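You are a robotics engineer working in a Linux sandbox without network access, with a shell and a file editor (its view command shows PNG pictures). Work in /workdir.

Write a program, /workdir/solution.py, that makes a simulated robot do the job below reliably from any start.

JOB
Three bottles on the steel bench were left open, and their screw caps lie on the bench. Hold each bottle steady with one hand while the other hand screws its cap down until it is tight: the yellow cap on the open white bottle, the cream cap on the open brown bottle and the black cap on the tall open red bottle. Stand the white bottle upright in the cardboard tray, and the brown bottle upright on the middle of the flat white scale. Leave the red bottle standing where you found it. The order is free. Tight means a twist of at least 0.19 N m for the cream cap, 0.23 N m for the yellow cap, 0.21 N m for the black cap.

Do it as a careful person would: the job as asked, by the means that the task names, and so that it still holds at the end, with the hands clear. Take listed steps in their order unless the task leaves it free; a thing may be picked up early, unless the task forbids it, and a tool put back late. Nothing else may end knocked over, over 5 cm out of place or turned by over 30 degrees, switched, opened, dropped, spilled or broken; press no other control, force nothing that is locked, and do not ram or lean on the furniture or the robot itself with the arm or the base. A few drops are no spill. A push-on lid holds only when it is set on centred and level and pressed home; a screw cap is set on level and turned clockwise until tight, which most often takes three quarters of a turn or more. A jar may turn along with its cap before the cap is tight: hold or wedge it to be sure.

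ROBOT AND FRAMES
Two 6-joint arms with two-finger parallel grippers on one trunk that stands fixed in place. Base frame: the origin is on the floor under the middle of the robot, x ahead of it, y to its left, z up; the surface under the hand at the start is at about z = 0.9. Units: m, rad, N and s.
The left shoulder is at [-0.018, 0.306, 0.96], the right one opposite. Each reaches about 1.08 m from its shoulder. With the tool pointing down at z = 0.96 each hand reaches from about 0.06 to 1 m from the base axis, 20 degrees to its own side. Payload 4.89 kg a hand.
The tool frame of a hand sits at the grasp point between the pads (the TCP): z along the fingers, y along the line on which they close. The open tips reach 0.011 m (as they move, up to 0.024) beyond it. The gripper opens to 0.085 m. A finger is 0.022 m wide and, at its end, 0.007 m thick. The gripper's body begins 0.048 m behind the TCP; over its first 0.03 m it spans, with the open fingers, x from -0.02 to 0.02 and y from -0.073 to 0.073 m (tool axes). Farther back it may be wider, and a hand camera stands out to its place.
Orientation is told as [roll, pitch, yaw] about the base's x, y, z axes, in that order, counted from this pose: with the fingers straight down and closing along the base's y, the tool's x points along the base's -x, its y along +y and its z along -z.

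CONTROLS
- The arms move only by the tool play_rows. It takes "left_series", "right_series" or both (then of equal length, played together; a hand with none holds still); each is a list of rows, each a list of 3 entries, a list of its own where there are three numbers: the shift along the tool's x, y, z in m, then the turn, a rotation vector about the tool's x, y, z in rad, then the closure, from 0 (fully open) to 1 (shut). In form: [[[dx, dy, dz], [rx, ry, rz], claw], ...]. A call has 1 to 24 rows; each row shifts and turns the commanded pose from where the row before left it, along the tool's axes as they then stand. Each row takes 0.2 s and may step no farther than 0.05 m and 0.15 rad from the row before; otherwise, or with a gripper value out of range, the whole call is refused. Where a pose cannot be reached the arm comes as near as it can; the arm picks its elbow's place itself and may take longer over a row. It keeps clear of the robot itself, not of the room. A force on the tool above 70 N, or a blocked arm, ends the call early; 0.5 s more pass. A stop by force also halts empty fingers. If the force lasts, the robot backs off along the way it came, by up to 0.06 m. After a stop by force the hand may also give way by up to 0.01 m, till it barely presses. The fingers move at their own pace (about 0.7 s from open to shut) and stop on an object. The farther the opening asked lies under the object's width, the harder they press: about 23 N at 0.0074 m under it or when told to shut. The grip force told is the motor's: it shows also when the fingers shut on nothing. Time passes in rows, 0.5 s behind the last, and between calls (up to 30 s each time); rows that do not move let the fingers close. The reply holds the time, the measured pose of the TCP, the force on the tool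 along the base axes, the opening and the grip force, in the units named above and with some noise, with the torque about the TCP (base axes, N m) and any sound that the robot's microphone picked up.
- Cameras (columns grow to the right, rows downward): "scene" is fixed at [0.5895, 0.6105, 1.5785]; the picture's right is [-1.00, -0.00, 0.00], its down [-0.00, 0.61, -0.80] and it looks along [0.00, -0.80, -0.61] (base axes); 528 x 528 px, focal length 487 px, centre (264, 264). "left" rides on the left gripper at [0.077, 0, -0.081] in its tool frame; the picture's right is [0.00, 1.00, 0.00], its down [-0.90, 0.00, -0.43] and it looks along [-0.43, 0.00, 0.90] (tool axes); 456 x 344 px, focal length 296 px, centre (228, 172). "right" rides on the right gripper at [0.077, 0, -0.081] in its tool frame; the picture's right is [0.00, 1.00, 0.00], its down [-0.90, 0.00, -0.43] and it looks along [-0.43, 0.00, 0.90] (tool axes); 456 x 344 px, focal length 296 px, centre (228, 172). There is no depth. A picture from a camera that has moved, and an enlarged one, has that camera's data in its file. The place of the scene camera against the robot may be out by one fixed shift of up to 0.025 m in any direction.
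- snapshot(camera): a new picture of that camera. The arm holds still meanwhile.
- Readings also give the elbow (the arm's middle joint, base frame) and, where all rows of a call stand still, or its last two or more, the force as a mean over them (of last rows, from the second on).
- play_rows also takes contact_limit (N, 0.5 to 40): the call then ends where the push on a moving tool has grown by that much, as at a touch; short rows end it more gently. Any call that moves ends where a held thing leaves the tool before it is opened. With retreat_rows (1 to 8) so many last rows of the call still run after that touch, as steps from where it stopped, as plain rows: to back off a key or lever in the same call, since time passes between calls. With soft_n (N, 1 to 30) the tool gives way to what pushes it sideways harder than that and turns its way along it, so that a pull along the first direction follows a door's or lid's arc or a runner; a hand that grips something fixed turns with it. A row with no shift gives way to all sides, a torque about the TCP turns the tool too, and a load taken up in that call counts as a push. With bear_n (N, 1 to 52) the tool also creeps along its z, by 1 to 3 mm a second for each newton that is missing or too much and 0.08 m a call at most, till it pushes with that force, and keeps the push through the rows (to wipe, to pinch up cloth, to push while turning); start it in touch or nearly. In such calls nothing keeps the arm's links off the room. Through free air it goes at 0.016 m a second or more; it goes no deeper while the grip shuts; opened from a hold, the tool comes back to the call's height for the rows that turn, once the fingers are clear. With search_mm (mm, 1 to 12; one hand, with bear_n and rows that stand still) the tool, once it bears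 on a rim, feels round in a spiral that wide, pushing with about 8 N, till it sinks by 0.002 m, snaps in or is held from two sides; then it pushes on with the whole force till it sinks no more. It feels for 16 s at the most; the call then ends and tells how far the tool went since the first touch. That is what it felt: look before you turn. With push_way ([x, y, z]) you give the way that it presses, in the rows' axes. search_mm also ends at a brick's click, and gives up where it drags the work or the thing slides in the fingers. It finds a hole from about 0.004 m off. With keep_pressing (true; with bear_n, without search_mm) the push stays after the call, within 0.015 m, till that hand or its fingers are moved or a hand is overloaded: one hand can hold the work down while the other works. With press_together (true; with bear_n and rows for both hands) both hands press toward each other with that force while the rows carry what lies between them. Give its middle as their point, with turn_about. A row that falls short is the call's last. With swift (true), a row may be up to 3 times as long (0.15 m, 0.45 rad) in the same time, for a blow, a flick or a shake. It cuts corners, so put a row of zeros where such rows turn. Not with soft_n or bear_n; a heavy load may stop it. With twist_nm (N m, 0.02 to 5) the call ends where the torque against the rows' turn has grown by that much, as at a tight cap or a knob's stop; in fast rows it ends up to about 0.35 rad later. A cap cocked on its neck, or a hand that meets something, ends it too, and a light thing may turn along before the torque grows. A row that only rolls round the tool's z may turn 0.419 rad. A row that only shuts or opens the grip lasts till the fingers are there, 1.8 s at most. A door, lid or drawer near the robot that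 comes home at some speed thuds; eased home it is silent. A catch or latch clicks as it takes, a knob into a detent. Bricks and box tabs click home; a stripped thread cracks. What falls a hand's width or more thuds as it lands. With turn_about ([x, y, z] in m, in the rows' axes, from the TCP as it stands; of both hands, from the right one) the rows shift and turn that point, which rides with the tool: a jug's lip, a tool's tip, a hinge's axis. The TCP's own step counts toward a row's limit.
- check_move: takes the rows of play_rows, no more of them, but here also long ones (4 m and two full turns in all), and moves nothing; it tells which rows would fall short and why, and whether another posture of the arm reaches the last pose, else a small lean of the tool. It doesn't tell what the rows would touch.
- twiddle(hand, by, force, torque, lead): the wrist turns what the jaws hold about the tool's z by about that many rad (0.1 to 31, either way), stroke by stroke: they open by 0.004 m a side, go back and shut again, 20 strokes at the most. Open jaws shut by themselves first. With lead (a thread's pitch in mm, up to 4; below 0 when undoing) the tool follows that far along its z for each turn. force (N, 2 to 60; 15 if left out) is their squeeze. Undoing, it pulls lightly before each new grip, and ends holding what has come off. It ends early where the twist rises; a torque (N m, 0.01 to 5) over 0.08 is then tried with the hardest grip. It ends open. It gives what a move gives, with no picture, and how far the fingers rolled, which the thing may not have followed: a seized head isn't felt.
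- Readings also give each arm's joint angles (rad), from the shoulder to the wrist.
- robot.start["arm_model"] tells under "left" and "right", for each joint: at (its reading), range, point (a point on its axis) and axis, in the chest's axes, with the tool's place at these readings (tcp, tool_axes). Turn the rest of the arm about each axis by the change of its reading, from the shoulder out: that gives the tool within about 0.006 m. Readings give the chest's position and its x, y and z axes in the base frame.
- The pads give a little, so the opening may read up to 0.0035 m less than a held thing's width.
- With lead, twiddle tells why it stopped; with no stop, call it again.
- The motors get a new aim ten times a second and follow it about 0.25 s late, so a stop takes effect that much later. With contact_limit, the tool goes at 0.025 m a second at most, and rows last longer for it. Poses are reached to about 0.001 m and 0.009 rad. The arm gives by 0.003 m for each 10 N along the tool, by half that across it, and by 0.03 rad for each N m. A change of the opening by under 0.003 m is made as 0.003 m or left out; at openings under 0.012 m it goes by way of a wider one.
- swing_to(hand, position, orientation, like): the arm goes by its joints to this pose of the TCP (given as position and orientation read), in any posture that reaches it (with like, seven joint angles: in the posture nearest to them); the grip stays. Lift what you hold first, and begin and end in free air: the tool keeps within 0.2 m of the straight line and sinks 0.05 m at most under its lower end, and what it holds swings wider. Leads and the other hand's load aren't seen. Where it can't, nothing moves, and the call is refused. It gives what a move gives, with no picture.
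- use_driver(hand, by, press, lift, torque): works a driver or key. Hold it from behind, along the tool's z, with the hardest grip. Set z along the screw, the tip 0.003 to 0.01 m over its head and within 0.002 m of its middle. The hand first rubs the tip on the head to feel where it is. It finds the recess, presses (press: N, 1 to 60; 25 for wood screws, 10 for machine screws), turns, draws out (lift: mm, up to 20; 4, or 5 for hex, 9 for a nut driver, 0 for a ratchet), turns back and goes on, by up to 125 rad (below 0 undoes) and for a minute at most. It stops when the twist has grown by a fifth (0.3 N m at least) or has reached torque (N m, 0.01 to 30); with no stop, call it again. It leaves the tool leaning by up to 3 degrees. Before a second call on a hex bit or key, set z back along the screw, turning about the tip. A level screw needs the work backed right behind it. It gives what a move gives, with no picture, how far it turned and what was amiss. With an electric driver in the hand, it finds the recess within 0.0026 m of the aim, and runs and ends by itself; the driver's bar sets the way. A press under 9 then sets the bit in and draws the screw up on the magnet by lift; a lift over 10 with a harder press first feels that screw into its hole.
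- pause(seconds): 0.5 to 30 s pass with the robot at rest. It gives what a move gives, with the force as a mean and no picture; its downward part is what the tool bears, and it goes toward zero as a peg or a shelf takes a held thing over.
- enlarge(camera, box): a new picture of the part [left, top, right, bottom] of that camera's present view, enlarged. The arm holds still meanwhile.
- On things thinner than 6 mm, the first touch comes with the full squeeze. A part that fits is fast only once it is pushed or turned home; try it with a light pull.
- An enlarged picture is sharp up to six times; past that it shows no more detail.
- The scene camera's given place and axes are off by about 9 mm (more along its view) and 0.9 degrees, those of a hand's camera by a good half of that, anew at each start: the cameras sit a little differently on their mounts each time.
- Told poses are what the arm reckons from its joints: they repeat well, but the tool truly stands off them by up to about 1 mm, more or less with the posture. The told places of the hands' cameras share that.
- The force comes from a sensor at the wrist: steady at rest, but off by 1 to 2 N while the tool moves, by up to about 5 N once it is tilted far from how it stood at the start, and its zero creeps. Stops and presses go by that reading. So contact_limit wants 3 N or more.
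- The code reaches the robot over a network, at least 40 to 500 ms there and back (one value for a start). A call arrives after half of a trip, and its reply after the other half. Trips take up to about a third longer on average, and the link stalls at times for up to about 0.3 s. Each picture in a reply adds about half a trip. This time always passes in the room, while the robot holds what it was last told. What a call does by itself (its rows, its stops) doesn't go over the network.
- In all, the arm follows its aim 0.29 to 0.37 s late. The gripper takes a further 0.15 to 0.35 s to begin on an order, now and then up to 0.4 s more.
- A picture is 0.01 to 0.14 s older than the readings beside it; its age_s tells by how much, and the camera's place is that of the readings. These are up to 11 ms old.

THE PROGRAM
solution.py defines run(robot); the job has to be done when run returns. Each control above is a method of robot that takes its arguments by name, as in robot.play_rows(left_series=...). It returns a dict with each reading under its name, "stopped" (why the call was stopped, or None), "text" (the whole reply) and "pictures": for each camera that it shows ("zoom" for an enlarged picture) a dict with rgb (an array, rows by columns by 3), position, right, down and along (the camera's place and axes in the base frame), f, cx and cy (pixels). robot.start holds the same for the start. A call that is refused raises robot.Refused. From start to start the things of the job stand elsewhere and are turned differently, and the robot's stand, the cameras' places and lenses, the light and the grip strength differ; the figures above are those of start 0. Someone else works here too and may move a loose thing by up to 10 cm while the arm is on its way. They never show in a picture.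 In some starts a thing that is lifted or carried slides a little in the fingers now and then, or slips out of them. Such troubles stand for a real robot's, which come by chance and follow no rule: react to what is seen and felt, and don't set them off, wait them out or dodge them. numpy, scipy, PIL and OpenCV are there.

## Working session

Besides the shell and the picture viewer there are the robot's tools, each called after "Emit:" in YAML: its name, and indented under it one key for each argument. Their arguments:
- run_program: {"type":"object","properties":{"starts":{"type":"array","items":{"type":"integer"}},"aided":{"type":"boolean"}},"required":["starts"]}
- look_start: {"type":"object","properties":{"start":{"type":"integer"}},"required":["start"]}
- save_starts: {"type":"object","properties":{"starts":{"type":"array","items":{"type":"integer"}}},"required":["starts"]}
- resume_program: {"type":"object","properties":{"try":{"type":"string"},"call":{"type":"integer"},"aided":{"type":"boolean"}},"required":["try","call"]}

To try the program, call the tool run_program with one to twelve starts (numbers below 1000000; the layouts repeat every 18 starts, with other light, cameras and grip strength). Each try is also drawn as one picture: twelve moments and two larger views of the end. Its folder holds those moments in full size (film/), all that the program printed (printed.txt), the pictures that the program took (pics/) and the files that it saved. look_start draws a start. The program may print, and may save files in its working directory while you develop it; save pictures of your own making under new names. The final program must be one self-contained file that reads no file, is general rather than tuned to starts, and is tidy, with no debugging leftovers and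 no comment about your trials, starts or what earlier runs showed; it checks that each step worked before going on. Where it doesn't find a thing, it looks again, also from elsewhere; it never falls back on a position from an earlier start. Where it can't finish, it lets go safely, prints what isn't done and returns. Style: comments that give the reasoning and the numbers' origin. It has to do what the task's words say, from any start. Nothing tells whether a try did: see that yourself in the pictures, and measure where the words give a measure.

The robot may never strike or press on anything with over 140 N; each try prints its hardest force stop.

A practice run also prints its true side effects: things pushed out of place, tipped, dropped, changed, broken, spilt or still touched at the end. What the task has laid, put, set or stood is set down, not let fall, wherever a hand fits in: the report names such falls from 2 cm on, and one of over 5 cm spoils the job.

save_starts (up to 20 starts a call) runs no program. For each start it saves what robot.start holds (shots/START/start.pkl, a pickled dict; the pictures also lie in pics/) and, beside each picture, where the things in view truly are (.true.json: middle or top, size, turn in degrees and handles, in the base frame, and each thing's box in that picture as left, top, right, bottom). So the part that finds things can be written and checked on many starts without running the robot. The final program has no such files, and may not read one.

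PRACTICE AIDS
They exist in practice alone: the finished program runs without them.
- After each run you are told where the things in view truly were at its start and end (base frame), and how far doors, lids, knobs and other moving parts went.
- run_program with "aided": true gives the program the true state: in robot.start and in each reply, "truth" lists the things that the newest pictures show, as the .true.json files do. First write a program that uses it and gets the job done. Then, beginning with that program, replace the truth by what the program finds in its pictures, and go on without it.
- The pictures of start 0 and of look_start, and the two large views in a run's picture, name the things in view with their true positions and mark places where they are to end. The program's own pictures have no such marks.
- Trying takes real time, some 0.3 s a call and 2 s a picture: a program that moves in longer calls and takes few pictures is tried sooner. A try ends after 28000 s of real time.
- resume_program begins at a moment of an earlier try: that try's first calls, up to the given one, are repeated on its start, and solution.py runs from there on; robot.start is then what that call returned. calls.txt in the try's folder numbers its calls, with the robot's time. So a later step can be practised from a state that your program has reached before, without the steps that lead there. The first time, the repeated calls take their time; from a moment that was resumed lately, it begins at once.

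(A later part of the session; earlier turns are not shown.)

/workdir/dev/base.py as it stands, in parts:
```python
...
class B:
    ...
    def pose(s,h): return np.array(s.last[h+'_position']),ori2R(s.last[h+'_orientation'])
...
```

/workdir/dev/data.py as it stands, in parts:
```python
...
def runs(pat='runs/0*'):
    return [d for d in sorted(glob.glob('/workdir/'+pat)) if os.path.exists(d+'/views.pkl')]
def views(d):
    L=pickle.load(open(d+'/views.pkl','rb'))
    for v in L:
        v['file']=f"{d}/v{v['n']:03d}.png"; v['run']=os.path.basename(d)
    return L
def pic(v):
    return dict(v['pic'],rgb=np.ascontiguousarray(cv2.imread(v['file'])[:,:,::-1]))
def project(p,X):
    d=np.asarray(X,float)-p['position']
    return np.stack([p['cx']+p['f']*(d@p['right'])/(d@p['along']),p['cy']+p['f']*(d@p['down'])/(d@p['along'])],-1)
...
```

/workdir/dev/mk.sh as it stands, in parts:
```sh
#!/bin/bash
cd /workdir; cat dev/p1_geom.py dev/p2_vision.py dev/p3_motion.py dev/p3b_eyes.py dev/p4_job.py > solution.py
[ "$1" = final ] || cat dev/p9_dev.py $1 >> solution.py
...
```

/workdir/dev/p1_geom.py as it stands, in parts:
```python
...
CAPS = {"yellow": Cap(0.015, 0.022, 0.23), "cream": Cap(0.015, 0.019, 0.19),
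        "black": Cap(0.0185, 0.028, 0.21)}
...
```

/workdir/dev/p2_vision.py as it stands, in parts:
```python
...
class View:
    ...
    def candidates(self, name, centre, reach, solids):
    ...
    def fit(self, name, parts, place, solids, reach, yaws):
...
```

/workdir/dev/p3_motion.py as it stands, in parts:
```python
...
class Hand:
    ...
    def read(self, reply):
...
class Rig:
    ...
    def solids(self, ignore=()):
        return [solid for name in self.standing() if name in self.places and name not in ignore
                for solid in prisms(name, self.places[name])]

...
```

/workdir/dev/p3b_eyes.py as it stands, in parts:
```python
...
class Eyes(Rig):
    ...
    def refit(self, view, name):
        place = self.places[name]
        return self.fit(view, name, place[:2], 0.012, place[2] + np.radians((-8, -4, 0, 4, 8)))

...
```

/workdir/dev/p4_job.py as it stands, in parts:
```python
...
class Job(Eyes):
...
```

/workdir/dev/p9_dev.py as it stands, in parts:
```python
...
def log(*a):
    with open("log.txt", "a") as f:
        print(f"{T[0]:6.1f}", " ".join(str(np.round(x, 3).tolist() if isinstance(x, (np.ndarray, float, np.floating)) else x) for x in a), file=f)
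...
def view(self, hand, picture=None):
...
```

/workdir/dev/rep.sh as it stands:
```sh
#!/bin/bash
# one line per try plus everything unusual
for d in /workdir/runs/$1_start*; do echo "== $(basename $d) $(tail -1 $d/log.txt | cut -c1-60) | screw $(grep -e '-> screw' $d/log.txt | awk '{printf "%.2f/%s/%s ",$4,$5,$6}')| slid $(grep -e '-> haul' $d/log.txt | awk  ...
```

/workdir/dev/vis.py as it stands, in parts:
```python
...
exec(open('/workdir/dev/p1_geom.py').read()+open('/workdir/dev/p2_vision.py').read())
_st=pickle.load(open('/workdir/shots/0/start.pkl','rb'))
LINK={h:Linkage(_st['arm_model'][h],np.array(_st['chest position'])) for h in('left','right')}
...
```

```bash
cd /workdir/dev; ./rep.sh 013 | awk '!(/cannot be made|UNSEEN/ && seen[$2 $3]++>1)'; grep -A14 "carry #.* brown" ../runs/013_start107/log.txt | head -16 | cut -c1-420
```

```text
== 013_start100  556.1 END cpu 76.948 calls 259 views 39 | screw 7.70/0.37/0.008 7.66/0.27/0.012 7.70/0.28/0.002 | slid -1.7 -0.2 | search 2
 323.1 SETBACK in carry the brown bottle is not where it was
 323.1 SETBACK in finish the brown bottle is not where it was
 315.5   look v20 brown [0.6, -0.119, 0.0, 0.0] shift 139.4 match 0.38 seen 1.0 err  cpu 0.4
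== 013_start101  458.3 END cpu 81.706 calls 249 views 40 | screw 7.68/0.35/0.007 7.75/0.32/0.002 7.77/0.32/0.011 | slid 0.2 -0.89 | search 1
 181.8 ODD 94 right {}  3 (right hand): the held thing left the tool; the commanded pose is now the [599.6, -30.6, 976.5, 0.078, -0.0] w 0.018 F [0.6, 0.2, -0.1] M 0.0 
 181.8 SETBACK in cap_bottle the cream cap has left the fingers
 181.8 SETBACK in finish the cream cap has left the fingers
== 013_start102  404.8 END cpu 55.393 calls 201 views 31 | screw 7.65/0.31/0.007 7.71/0.28/0.009 7.64/0.31/0.002 | slid -1.3 -0.19 | search 1
== 013_start103  452.7 END cpu 63.93 calls 231 views 33 | screw 7.69/0.36/0.006 7.69/0.3/0.008 7.72/0.32/0.001 | slid -1.6 -0.1 | search 0
== 013_start104  512.8 END cpu 78.33 calls 247 views 35 | screw 7.73/0.32/0.007 7.71/0.27/0.002 7.68/0.27/-0.003 | slid -0.4 -0.49 | search 1
== 013_start105  402.5 END cpu 57.471 calls 213 views 30 | screw 7.66/0.3/0.007 7.70/0.25/0.004 7.70/0.28/-0.003 | slid 2.4 0.4 | search 1
== 013_start106  448.4 END cpu 57.853 calls 212 views 31 | screw 7.63/0.28/0.007 7.72/0.28/0.01 7.65/0.29/0.002 | slid -0.5 -0.1 | search 1
== 013_start107 1011.8 END cpu 294.809 calls 556 views 133 | screw 7.70/0.34/0.005 7.64/0.27/0.01 7.64/0.28/0.002 | slid 17.8 14.8 | search 2
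 268.6 ODD 130 left {}  [860.0, -104.0, 1045.1, -0.966, 1.098] w 0.085 F [-2.4, -0.5, 1.8] M 0.37 {'heard': 'thud'}
 300.5 SETBACK in watch the scale and the brown bottle cannot be made out
 300.5 SETBACK in finish the scale and the brown bottle cannot be made out
 369.6   -> survey v35 {'white': ([0.856, 0.199, 0.0, 0.004], ''), 'brown': ([0.861, -0.105, 0.0, 0.018], ''), 'red': ([0.656, -0.16, -0.493, 0.0], ''), 'tray': ([0.866, 0.203, -0.249, 0.0],
 582.3   -> survey v60 {'white': ([0.856, 0.199, 0.0, 0.004], ''), 'brown': ([0.861, -0.105, 0.0, 0.018], ''), 'red': ([0.653, -0.168, -0.537, 0.0], ''), 'tray': ([0.865, 0.203, -0.249, 0.0]
 688.0   -> survey v78 {'white': ([0.856, 0.199, 0.0, 0.004], ''), 'brown': ([0.861, -0.105, 0.0, 0.018], ''), 'red': ([0.653, -0.168, -0.537, 0.0], ''), 'tray': ([0.866, 0.203, -0.24, 0.0],
 791.5   -> survey v96 {'white': ([0.856, 0.199, 0.0, 0.004], ''), 'brown': ([0.861, -0.105, 0.0, 0.018], ''), 'red': ([0.653, -0.167, -0.537, 0.0], ''), 'tray': ([0.866, 0.203, -0.249, 0.0]
 895.6   -> survey v114 {'white': ([0.86, 0.198, 0.0, 0.004], ''), 'brown': ([0.861, -0.105, 0.0, 0.018], ''), 'red': ([0.653, -0.168, -0.537, 0.0], ''), 'tray': ([0.866, 0.203, -0.249, 0.0]
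 999.0   -> survey v132 {'white': ([0.856, 0.199, 0.0, 0.004], ''), 'brown': ([0.861, -0.105, 0.0, 0.018], ''), 'red': ([0.654, -0.168, -0.537, 0.0], ''), 'tray': ([0.866, 0.203, -0.249, 0.0
== 013_start108  400.1 END cpu 56.74 calls 204 views 32 | screw 7.68/0.37/0.008 7.74/0.29/0.009 7.62/0.28/0.002 | slid -0.1 0.2 | search 0
== 013_start109  454.0 END cpu 55.574 calls 203 views 31 | screw 7.67/0.35/0.008 7.65/0.27/0.012 7.65/0.32/0.002 | slid -0.3 0.61 | search 0
== 013_start110  454.3 END cpu 53.194 calls 201 views 30 | screw 7.60/0.31/0.005 7.78/0.27/0.009 7.68/0.27/-0.0 | slid 0.8 13.2 | search 0
== 013_start111  436.9 END cpu 68.491 calls 234 views 34 | screw 7.70/0.34/0.007 7.74/0.33/0.01 7.74/0.36/0.003 | slid 1.4 0.2 0.4 0.01 | search 2
 281.3 BRING room 3.209
 244.6 carry #118 brown
 244.6 approach #118 brown
 255.4   -> approach left [0.112, 1.1, 0.067] [[0.627, 0.061, 1.012, -0.889, 1.1], [0.627, 0.061, 1.026, -0.889, 1.1], [0.656, 0.041, 1.026, -0.898, 1.1], [0.67, 0.031, 1.044, -0.903, 1.1], [0.86, -0.102, 1.044, -0.963, 1.1], [0.86, -0.102, 1.03, -0.963, 1.1]]
 255.4   look v19 brown [0.628, 0.06, -0.0, 0.0] shift 0.5 match 0.43 seen 1.0 err  cpu 0.6
 260.6 haul #126 left
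 267.2   play 129 left {'contact_limit': 5}  3 (left hand): the force on the tool changed by as much as was asked; the c [859.3, -103.2, 1044.8, -0.967, 1.098] w 0.067 F [-2.2, 0.5, 1.5] M 0.35 
 267.2   -> haul slid 14.8
 268.6 ODD 130 left {}  [860.0, -104.0, 1045.1, -0.966, 1.098] w 0.085 F [-2.4, -0.5, 1.8] M 0.37 {'heard': 'thud'}
 270.3 watch #131 scale brown
 274.6   look v20 brown [0.861, -0.105, 0.0, 0.018] shift 0.0 match 0.0 seen 0.0 err  cpu 0.2
 274.6   look v20 scale [0.861, -0.105, -0.004, 0.0] shift 0.0 match 0.363 seen 0.591 err  cpu 0.3
 279.0   look v21 brown [0.861, -0.105, 0.0, 0.018] shift 0.0 match 0.133 seen 1.0 err  cpu 0.2
 279.0   look v21 scale [0.861, -0.105, -0.004, 0.0] shift 0.0 match 0.647 seen 0.927 err  cpu 0.3
 283.4   look v22 brown [0.861, -0.105, 0.0, 0.018] shift 0.0 match 0.0 seen 0.0 err  cpu 0.2
 283.4   look v22 scale [0.861, -0.105, -0.004, 0.0] shift 0.0 match 0.447 seen 0.813 err  cpu 0.3
```

View /workdir/runs/013_start107/film.png

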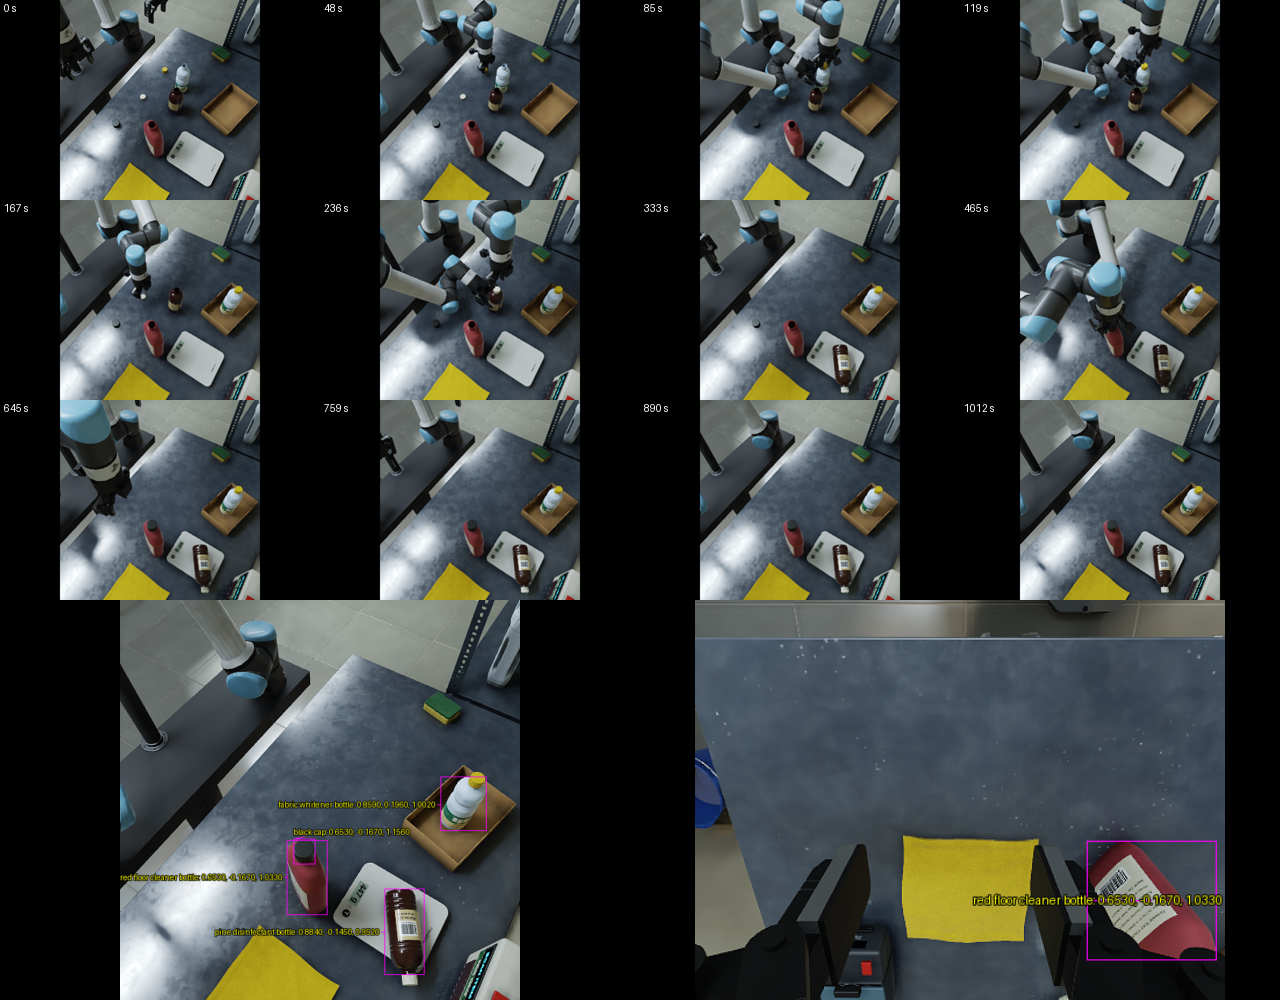

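```bash
cd /workdir/runs; stat -c '%y %n' 013_start*/film.png | cut -c12-19,36-; grep -B3 -A7 "v20 brown" 013_start100/log.txt | cut -c1-330; grep -A3 " haul #" 013_start107/log.txt 013_start110/log.txt 013_start105/log.txt | grep play | cut -c1-60,140-; grep -B6 "left the tool" 013_start101/log.txt | cut -c1-200; cd ../dev; python3 - <<'E'
import cv2,numpy as np
ims=[cv2.imread(f'/workdir/runs/{r}/v{k:03d}.png') for r,k in(('013_start100',20),('013_start100',21),('013_start107',19),('013_start107',12),('013_start107',21),('013_start110',19))]
cv2.imwrite('t.png',np.vstack([np.hstack(ims[:3]),np.hstack(ims[3:])]))
E
```

```text
00:00:00 013_start100/film.png
00:00:00 013_start101/film.png
00:00:00 013_start102/film.png
00:00:00 013_start103/film.png
00:00:00 013_start104/film.png
00:00:00 013_start105/film.png
00:00:00 013_start106/film.png
00:00:00 013_start107/film.png
00:00:00 013_start108/film.png
00:00:00 013_start109/film.png
00:00:00 013_start110/film.png
00:00:00 013_start111/film.png
 302.1 carry #137 brown
 302.1 approach #137 brown
 315.5   -> approach left [0.112, 1.1, 0.067] [[0.619, 0.022, 1.012, -1.299, 1.1], [0.619, 0.022, 1.026, -1.299, 1.1], [0.653, 0.003, 1.026, -1.302, 1.1], [0.67, -0.007, 1.044, -1.304, 1.1], [0.858, -0.111, 1.044, -1.322, 1.1], [0.858, -0.111, 1.03, -1.322, 1.1]]
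 315.5   look v20 brown [0.6, -0.119, 0.0, 0.0] shift 139.4 match 0.38 seen 1.0 err  cpu 0.4
 315.5 approach #143 brown
 323.1   -> approach left [0.112, 1.1, 0.067] [[0.6, -0.116, 1.012, -1.481, 1.1], [0.6, -0.116, 1.026, -1.481, 1.1], [0.629, -0.038, 1.026, -1.476, 1.1], [0.646, -0.043, 1.026, -1.477, 1.1], [0.664, -0.049, 1.044, -1.479, 1.1], [0.858, -0.11, 1.044, -1.496, 1.1], [0.858, -0.11, 1.03, -1.496, 1.1]]
 323.1   look v21 brown [0.6, -0.119, 0.0, 0.0] shift 0.0 match 0.0 seen 0.0 err  cpu 0.2
 323.1 SETBACK in carry the brown bottle is not where it was
 323.1 SETBACK in finish the brown bottle is not where it was
 323.1 recover #147
 329.4 survey #149
013_start107/log.txt- 152.5   play 71 left {'contact_limit':  [862.4, 202.3, 1059.8, -0.106, 1.103] w 0.063 F [-1.5, 0.8, -1.8] M -0.03 
013_start107/log.txt- 267.2   play 129 left {'contact_limit' c [859.3, -103.2, 1044.8, -0.967, 1.098] w 0.067 F [-2.2, 0.5, 1.5] M 0.35 
013_start110/log.txt- 160.7   play 67 left {'contact_limit':  [888.2, 44.5, 1042.8, 0.246, 0.962] w 0.065 F [0.2, 1.5, -1.1] M -0.13 
013_start110/log.txt- 313.8   play 136 left {'contact_limit' c [835.5, -257.2, 1043.2, -1.11, 0.953] w 0.067 F [-2.5, -1.2, -1.5] M 0.32 
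013_start105/log.txt- 142.4   play 70 left {'contact_limit':  [958.2, -20.1, 1044.4, -0.147, 0.96] w 0.064 F [1.9, -1.8, 2.4] M 0.2 
013_start105/log.txt- 254.9   play 133 left {'contact_limit' c [877.8, -257.6, 1030.4, -0.745, 1.099] w 0.068 F [2.4, -2.1, 0.0] M -0.06 
 156.1   look v14 brown [0.739, -0.03, -0.0, 0.0] shift 4.9 match 0.484 seen 1.0 err  cpu 1.0
 165.0   look v15 brown [0.739, -0.03, -0.0, 0.0] shift 0.2 match 0.533 seen 1.0 err  cpu 0.3
 165.0   -> calibrate [-1.272, 0.322, -0.006, -0.241, -0.787, 0.0]
 165.0 pick_cap #84 right cream
 172.8   look v16 cream [0.599, -0.03, -0.0, 0.0] shift 2.9 match 0.724 seen 1.0 err  cpu 0.2
 178.5   play 92 right {'contact_limit': 8}  [599.2, -30.5, 928.1, 0.078, -0.002] w 0.05 F [0.4, 0.3, 0.0] M 0.01 
 181.8 ODD 94 right {}  3 (right hand): the held thing left the tool; the commanded pose is now the [599.6, -30.6, 976.5, 0.078, -0.0] w 0.018 F [0.6, 0.2, -0.1] M 0.0 
```

View /workdir/dev/t.png

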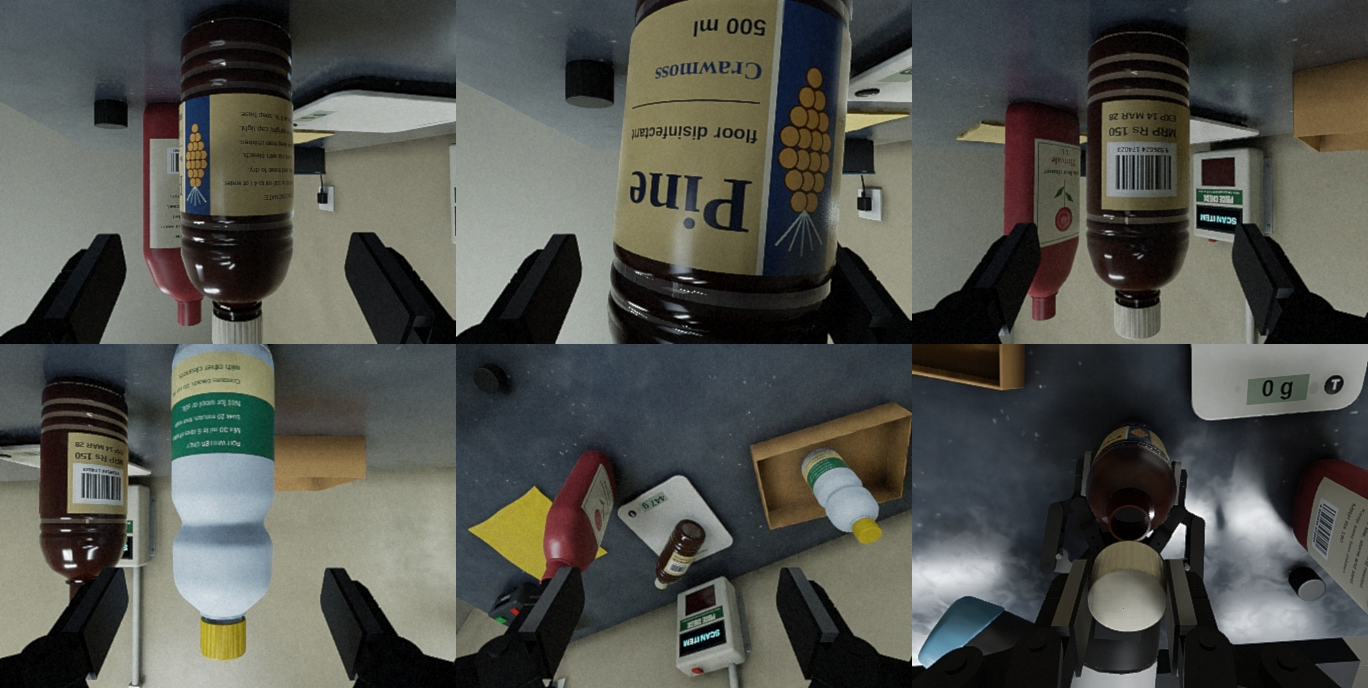

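```bash
cd /workdir/runs; grep -n -i "left the\|carried\|setback" 010_start4/printed.txt | cut -c1-200 | head; head -c 600 010_start4/calls.txt; cd ../dev; cat > off.py <<'E'
"""offline stand-in for Eyes on the views that a try saved"""
import sys; sys.path.insert(0,'/workdir/dev')
from data import *
exec(''.join(open(f'/workdir/dev/{f}.py').read() for f in('p1_geom','p2_vision','p3_motion','p3b_eyes','p4_job')))
class R:
    class Refused(Exception): pass
    start=pickle.load(open('/workdir/shots/0/start.pkl','rb'))
def job_at(v):
    J=Job(R); J.places={k:p.copy() for k,p in v['places'].items()}; J.turned=dict(v['turned'])
    for h in J.hands:
        s=v['hands'][h.name]; h.pose,h.axes,h.width,h.holds,h.load=s['pose'],s['axes'],s['width'],s['holds'],s['load']
        if h.name==v['cam']: h.mount=v['mount'].copy(); hand=h
    return J,hand,J.view(hand,pic(v))
def looks(d):
    """(view record, target, place found, match) for each look in a try's log"""
    L=views(d)
    for line in open(d+'/log.txt'):
        w=line.split()
        if len(w)>3 and w[1]=='look':
            yield L[int(w[2][1:])-1],w[3],np.array(eval(line[line.index('['):line.index(']')+1])),float(w[w.index('match')+1])
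def draw(im,V,points,col):
    for u in V.project(points): cv2.circle(im,tuple(np.round(u).astype(int)),0,col,-1)
E
cat > evallook.py <<'E'
from off import *
out=[]
for d in runs(sys.argv[1]):
    for v,n,p,m in looks(d):
        if m<0.2 or (v['run']=='013_start100' and v['n']==21): continue
        J,h,V=job_at(v); s=J.refit(V,n); true=s.place
        alts=[J.fit(V,n,xy,0.0 if n in CAPS else 0.04,np.radians(np.arange(-86.25,90,7.5))) for xy in V.candidates(n,true,0.13,J.solids([n]))[:4]]
        far=[a.match for a in alts if np.linalg.norm(a.place[:2]-true[:2])>0.02]; near=[a.match for a in alts if np.linalg.norm(a.place[:2]-true[:2])<=0.02]
        kind='side' if h.pose[4]>0.8 else 'high' if h.pose[2]>1.32 and n!='red' else 'held' if n in [x.holds for x in J.hands] else 'top'
        out.append((n,kind,s.match,max(far,default=0),max(near,default=0),v['run'],v['n']))
pickle.dump(out,open(sys.argv[2],'wb'))
E
export OMP_NUM_THREADS=1; time (python3 evallook.py 'runs/013_start10[0-5]' /tmp/l1.pkl & python3 evallook.py 'runs/013_start1[01][016789]' /tmp/l2.pkl; wait); python3 - <<'E'
import pickle,numpy as np
O=list(set(pickle.load(open('/tmp/l1.pkl','rb'))+pickle.load(open('/tmp/l2.pkl','rb'))))
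for k in sorted({o[:2] for o in O}):
    a=np.array([o[2:5] for o in O if o[:2]==k]); print(k,len(a),'local',np.sort(a[:,0]).round(2)[:3],'false',np.sort(a[:,1]).round(2)[-3:],'search misses',(a[:,2]<0.8*a[:,0]).sum(),'min margin',(a[:,0]-a[:,1]).min().round(2))
E
```

```text
23:ODD play_rows 125.2 ['stopped in row 7 (left hand): the held thing left the tool; the commanded pose is now the measured one'] {}
24:carried white 0.2 0.03 stopped in row 7 (left hand): the held thing left the tool; the comman
26:setback: the white bottle has left the fingers
35:carried white -4.4 0.065 None
38:carried white -5.3 0.065 None
41:carried white -4.6 0.065 None
63:carried brown -4.3 0.068 None
66:carried brown -3.9 0.068 None
69:carried brown -4.4 0.068 None
1 0.6 s check_move
2 2.6 s play_rows
3 2.7 s snapshot
4 3.4 s check_move
5 5.2 s play_rows
6 5.3 s snapshot
7 6.4 s check_move
8 9.0 s play_rows
9 9.8 s check_move
10 12.9 s play_rows
11 13.1 s snapshot
12 14.2 s check_move
13 19.6 s play_rows
14 19.7 s snapshot
15 20.7 s check_move
16 23.8 s play_rows
17 23.9 s snapshot
18 25.4 s play_rows
19 26.2 s check_move
20 29.2 s play_rows
21 29.3 s snapshot
22 30.5 s play_rows
23 31.5 s play_rows
24 32.5 s play_rows
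25 34.8 s play_rows
26 37.1 s play_rows
27 38.4 s play_rows
28 39.4 s play_rows
29 40.3 s check_move
30 43.5 s play_rows
31 43.6 s snapsh('black', 'top') 20 local [0.4  0.4  0.46] false [0.2  0.2  0.21] search misses 4 min margin 0.26
('brown', 'held') 12 local [0.33 0.34 0.35] false [0.08 0.11 0.11] search misses 0 min margin 0.25
('brown', 'high') 22 local [0.39 0.4  0.42] false [0.16 0.16 0.17] search misses 0 min margin 0.23
('brown', 'side') 9 local [0.33 0.34 0.35] false [0.35 0.36 0.38] search misses 1 min margin -0.04
('brown', 'top') 46 local [0.41 0.42 0.43] false [0.17 0.17 0.18] search misses 0 min margin 0.26
('cream', 'top') 17 local [0.63 0.63 0.65] false [0.   0.   0.09] search misses 0 min margin 0.62
('red', 'held') 12 local [0.42 0.48 0.48] false [0. 0. 0.] search misses 0 min margin 0.42
('red', 'top') 62 local [0.46 0.49 0.5 ] false [0.   0.17 0.18] search misses 0 min margin 0.46
('scale', 'high') 41 local [0.36 0.45 0.49] false [0.44 0.46 0.51] search misses 22 min margin 0.06
('tray', 'high') 42 local [0.52 0.52 0.54] false [0.44 0.45 0.46] search misses 7 min margin 0.14
('white', 'held') 12 local [0.46 0.46 0.48] false [0.11 0.12 0.14] search misses 0 min margin 0.32
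('white', 'high') 31 local [0.49 0.59 0.64] false [0.25 0.26 0.26] search misses 2 min margin 0.38
('white', 'side') 12 local [0.41 0.45 0.52] false [0.23 0.24 0.27] search misses 1 min margin 0.2
('white', 'top') 48 local [0.46 0.48 0.48] false [0.13 0.13 0.16] search misses 0 min margin 0.34
('yellow', 'top') 14 local [0.72 0.74 0.75] false [0. 0. 0.] search misses 0 min margin 0.72
real	2m13.715s
user	3m35.196s
sys	0m9.204s
```

```bash
cd /workdir; ls; ls dev; wc -l dev/p*.py; cat dev/mk.sh; cat dev/p1_geom.py
```

```text
dev
pics
runs
shots
solution.py
start0
v001.png
v002.png
views.pkl
aided1.py
base.py
bestof.py
data.py
evalfind.py
evallook.py
evalneck.py
evalpin.py
fake.py
feas.py
layouts.py
m_left0.png
m_left1.png
m_right0.png
m_right1.png
m_scene0.png
m_scene1.png
m_scene2.png
mk.sh
montage.py
off.py
old
overlay.py
p1_geom.py
p2_vision.py
p3_motion.py
p3b_eyes.py
p3b_eyes_aided.py
p4_job.py
p9_dev.py
padcal.pkl
padcal.py
padfit.py
padsum.py
plotfind.py
prof.py
rect.py
refcal.pkl
refcal.py
rep.sh
shapefit.py
showfind.py
t.png
t2.png
t3.png
tile.py
twocal.pkl
twocal.py
vis.py
  165 dev/p1_geom.py
  240 dev/p2_vision.py
  185 dev/p3_motion.py
  134 dev/p3b_eyes.py
   94 dev/p3b_eyes_aided.py
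  492 dev/p4_job.py
   86 dev/p9_dev.py
   15 dev/padcal.py
   23 dev/padfit.py
   10 dev/padsum.py
    9 dev/plotfind.py
    8 dev/prof.py
 1461 total
#!/bin/bash
cd /workdir; cat dev/p1_geom.py dev/p2_vision.py dev/p3_motion.py dev/p3b_eyes.py dev/p4_job.py > solution.py
[ "$1" = final ] || cat dev/p9_dev.py $1 >> solution.py
python3 -c "import ast;ast.parse(open('solution.py').read())"
import contextlib
import itertools
from collections import namedtuple

import cv2
import numpy as np
from scipy import ndimage, optimize
from scipy.spatial import ConvexHull
from scipy.spatial.distance import cdist
from scipy.spatial.transform import Rotation

BENCH = 0.9

Bottle = namedtuple("Bottle", "cap goal height neck half outline")
Cap = namedtuple("Cap", "radius height tight")
BOTTLES = {
    "white": Bottle("yellow", "tray", 0.197, 0.0122, (0.034, 0.034),
                    ((0.155, 0.034, 0.034), (0.175, 0.027, 0.027), (0.200, 0.015, 0.015))),
    "brown": Bottle("cream", "scale", 0.185, 0.012, (0.034, 0.034),
                    ((0.142, 0.034, 0.034), (0.164, 0.028, 0.028), (0.188, 0.015, 0.015))),
    "red": Bottle("black", None, 0.266, 0.015, (0.056, 0.029),
                  ((0.195, 0.056, 0.029), (0.225, 0.049, 0.027), (0.238, 0.032, 0.022),
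                   (0.269, 0.019, 0.019))),
}
CAPS = {"yellow": Cap(0.015, 0.022, 0.23), "cream": Cap(0.015, 0.019, 0.19),
        "black": Cap(0.0185, 0.028, 0.21)}
TITLES = ({name: f"the {name} bottle" for name in BOTTLES} | {name: f"the {name} cap" for name in CAPS}
          | {"tray": "the tray", "scale": "the scale"})
TRAY_HALF, TRAY_RIM, TRAY_FLOOR = (0.0825, 0.12), 0.055, 0.004
SCALE_HALF, SCALE_TOP, PAN_SHIFT = (0.11, 0.085), 0.018, 0.018
OPEN = 0.085
CAMERA = np.array([0.077, 0.0, -0.081])
FINGERS_DOWN = np.diag([-1.0, 1.0, -1.0])


def wrap(angle):
    return (angle + np.pi) % (2 * np.pi) - np.pi


def heading(yaw):
    return np.array([np.cos(yaw), np.sin(yaw)])


def frames(poses):
    poses = np.asarray(poses, float)
    cy, sy = np.cos(poses[..., 3]), np.sin(poses[..., 3])
    cl, sl = np.cos(poses[..., 4]), np.sin(poses[..., 4])
    x = np.stack([-cy * cl, -sy * cl, -sl], -1)
    y = np.stack([-sy, cy, 0 * cy], -1)
    z = np.stack([cy * sl, sy * sl, -cl], -1)
    return np.stack([x, y, z], -1)


def tip_reach(width):
    return float(np.interp(width, (0.0, 0.03, 0.045, 0.068, OPEN), (0.024, 0.0235, 0.022, 0.017, 0.011)))


def hand_balls(width):
    half, tip = width / 2, tip_reach(width)
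    balls = [(0, 0, -0.09, 0.03), (0.081, 0, -0.099, 0.021), (0.052, 0, -0.114, 0.012)]
    balls += [(0, 0, -back, 0.041) for back in np.arange(0.125, 0.28, 0.03)]
    for side in (-1, 1):
        balls += [(0, side * (half + 0.015), tip - 0.056, 0.018),
                  (0, side * (0.036 + 0.45 * half), -0.058, 0.019),
                  (0, side * (0.048 + 0.12 * half), -0.078, 0.02),
                  (0, side * 0.018, -0.068, 0.021),
                  (-0.041, side * 0.008, -0.096, 0.016), (-0.041, side * 0.008, -0.112, 0.016)]
    balls += [(0, side * (half + 0.004), tip - back, 0.011) for side in (-1, 1) for back in (0.011, 0.024, 0.037)]
    return np.array(balls)


BULKY = len(hand_balls(OPEN)) - 6
ARM, FOREARM = 22, slice(8, 17)


class Linkage:
    def __init__(self, model, chest):
        point, axis = np.array(model["point"]), np.array(model["axis"])
        tool_z = np.array(model["tool_axes"][2])
        across = axis[1]

        def apart(a, b, way):
            return np.linalg.norm(np.cross(point[a] - point[b], way))

        self.base = point[0] + chest
        self.upper, self.fore = apart(3, 1, across), apart(4, 3, across)
        self.offset = (point[5] - point[0]) @ across
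        self.wrist = apart(6, 5, tool_z)
        self.tool = (np.array(model["tcp"]) - point[5]) @ tool_z

    def pan(self, wrist_xy):
        way = np.asarray(wrist_xy) - self.base[:2]
        out = np.sqrt(np.maximum((way ** 2).sum(-1) - self.offset ** 2, 1e-6))
        return np.arctan2(way[..., 1], way[..., 0]) - np.arctan2(self.offset, out), out

    def balls(self, poses, hand):
        poses = np.atleast_2d(poses)
        axes = frames(poses)
        z = axes[:, :, 2]
        centre = poses[:, :3] - self.tool * z
        pan, out = self.pan(centre[:, :2])
        ahead = np.stack([np.cos(pan), np.sin(pan), 0 * pan], -1)
        across = np.stack([-np.sin(pan), np.cos(pan), 0 * pan], -1)
        link = np.cross(z, across)
        bend = np.linalg.norm(link, axis=1)
        link /= np.maximum(bend, 1e-6)[:, None]
        knee = centre - self.wrist * link
        wrist = knee - self.offset * across
        r, h = ((wrist - self.base) * ahead).sum(1), wrist[:, 2] - self.base[2]
        span = np.hypot(r, h)
        rise = np.arctan2(h, r) + np.arccos(np.clip(
            (self.upper ** 2 + span ** 2 - self.fore ** 2) / (2 * self.upper * span), -1, 1))
        elbow = self.base + self.upper * (np.cos(rise)[:, None] * ahead + np.outer(np.sin(rise), (0, 0, 1)))
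        roll = np.abs(poses[:, 3] - pan)
        slack = np.minimum.reduce([self.upper + self.fore - span, span - 0.2, out - 0.2,
                                   (bend - 0.3) * 0.3, (2.96 - roll) * 0.3])
        side = self.offset * across
        inward = np.sign(self.offset) * across
        parts = [(self.base + side + (elbow - self.base) * t, 0.062) for t in np.linspace(0.2, 1, 6)]
        parts += [(elbow + side / 2, 0.062), (elbow, 0.062)]
        parts += [(elbow + (wrist - elbow) * t, 0.045) for t in np.linspace(0.125, 1, 8)]
        parts += [(wrist - 0.025 * inward, 0.045), (wrist + side / 3, 0.043), (wrist + side * 2 / 3, 0.043)]
        parts += [(knee + link * t, 0.045) for t in (-0.025, 0.015, 0.055)]
        centres = np.concatenate([np.stack([p for p, _ in parts], 1),
                                  poses[:, None, :3] + np.einsum("nij,mj->nmi", axes, hand[:, :3])], 1)
        return centres, np.concatenate([[radius for _, radius in parts], hand[:, 3]]), slack


def prisms(name, place):
    x, y, yaw, foot = place
    if name in BOTTLES:
        return [(x, y, yaw, a, b, b if a == b else 0.02, foot + top) for top, a, b in BOTTLES[name].outline]
    if name in CAPS:
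        radius = CAPS[name].radius
        return [(x, y, yaw, radius, radius, radius, foot + CAPS[name].height)]
    if name == "scale":
        x, y = place[:2] - PAN_SHIFT * heading(yaw)
        return [(x, y, yaw, *SCALE_HALF, 0.02, SCALE_TOP + 0.003)]
    a, b = TRAY_HALF
    walls = [(*(place[:2] + side * a * heading(yaw)), yaw, 0.003, b) for side in (-1, 1)]
    walls += [(*(place[:2] + side * b * heading(yaw + np.pi / 2)), yaw, a, 0.003) for side in (-1, 1)]
    return [(*wall, 0.0, TRAY_RIM) for wall in walls]


def distance(points, solids):
    least = np.full(points.shape[:-1], 1.0)
    for x, y, yaw, a, b, corner, top in solids:
        dx, dy = points[..., 0] - x, points[..., 1] - y
        u = np.abs(dx * np.cos(yaw) + dy * np.sin(yaw)) - a + corner
        v = np.abs(dy * np.cos(yaw) - dx * np.sin(yaw)) - b + corner
        flat = np.hypot(np.maximum(u, 0), np.maximum(v, 0)) + np.minimum(np.maximum(u, v), 0) - corner
        high = points[..., 2] - BENCH - top
        least = np.minimum(least, np.hypot(np.maximum(flat, 0), np.maximum(high, 0))
                           + np.minimum(np.maximum(flat, high), 0))
    return least


def outside(name, place, xy):
    half, shift = (TRAY_HALF, 0.0) if name == "tray" else (SCALE_HALF, PAN_SHIFT)
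    local = (xy - place[:2]) @ heading(place[2] + np.array([0, np.pi / 2])) + (shift, 0)
    return (np.abs(local) - half).max(-1)


def mouth(name, place):
    return np.array([*place[:2], BENCH + place[3] + BOTTLES[name].height])
```

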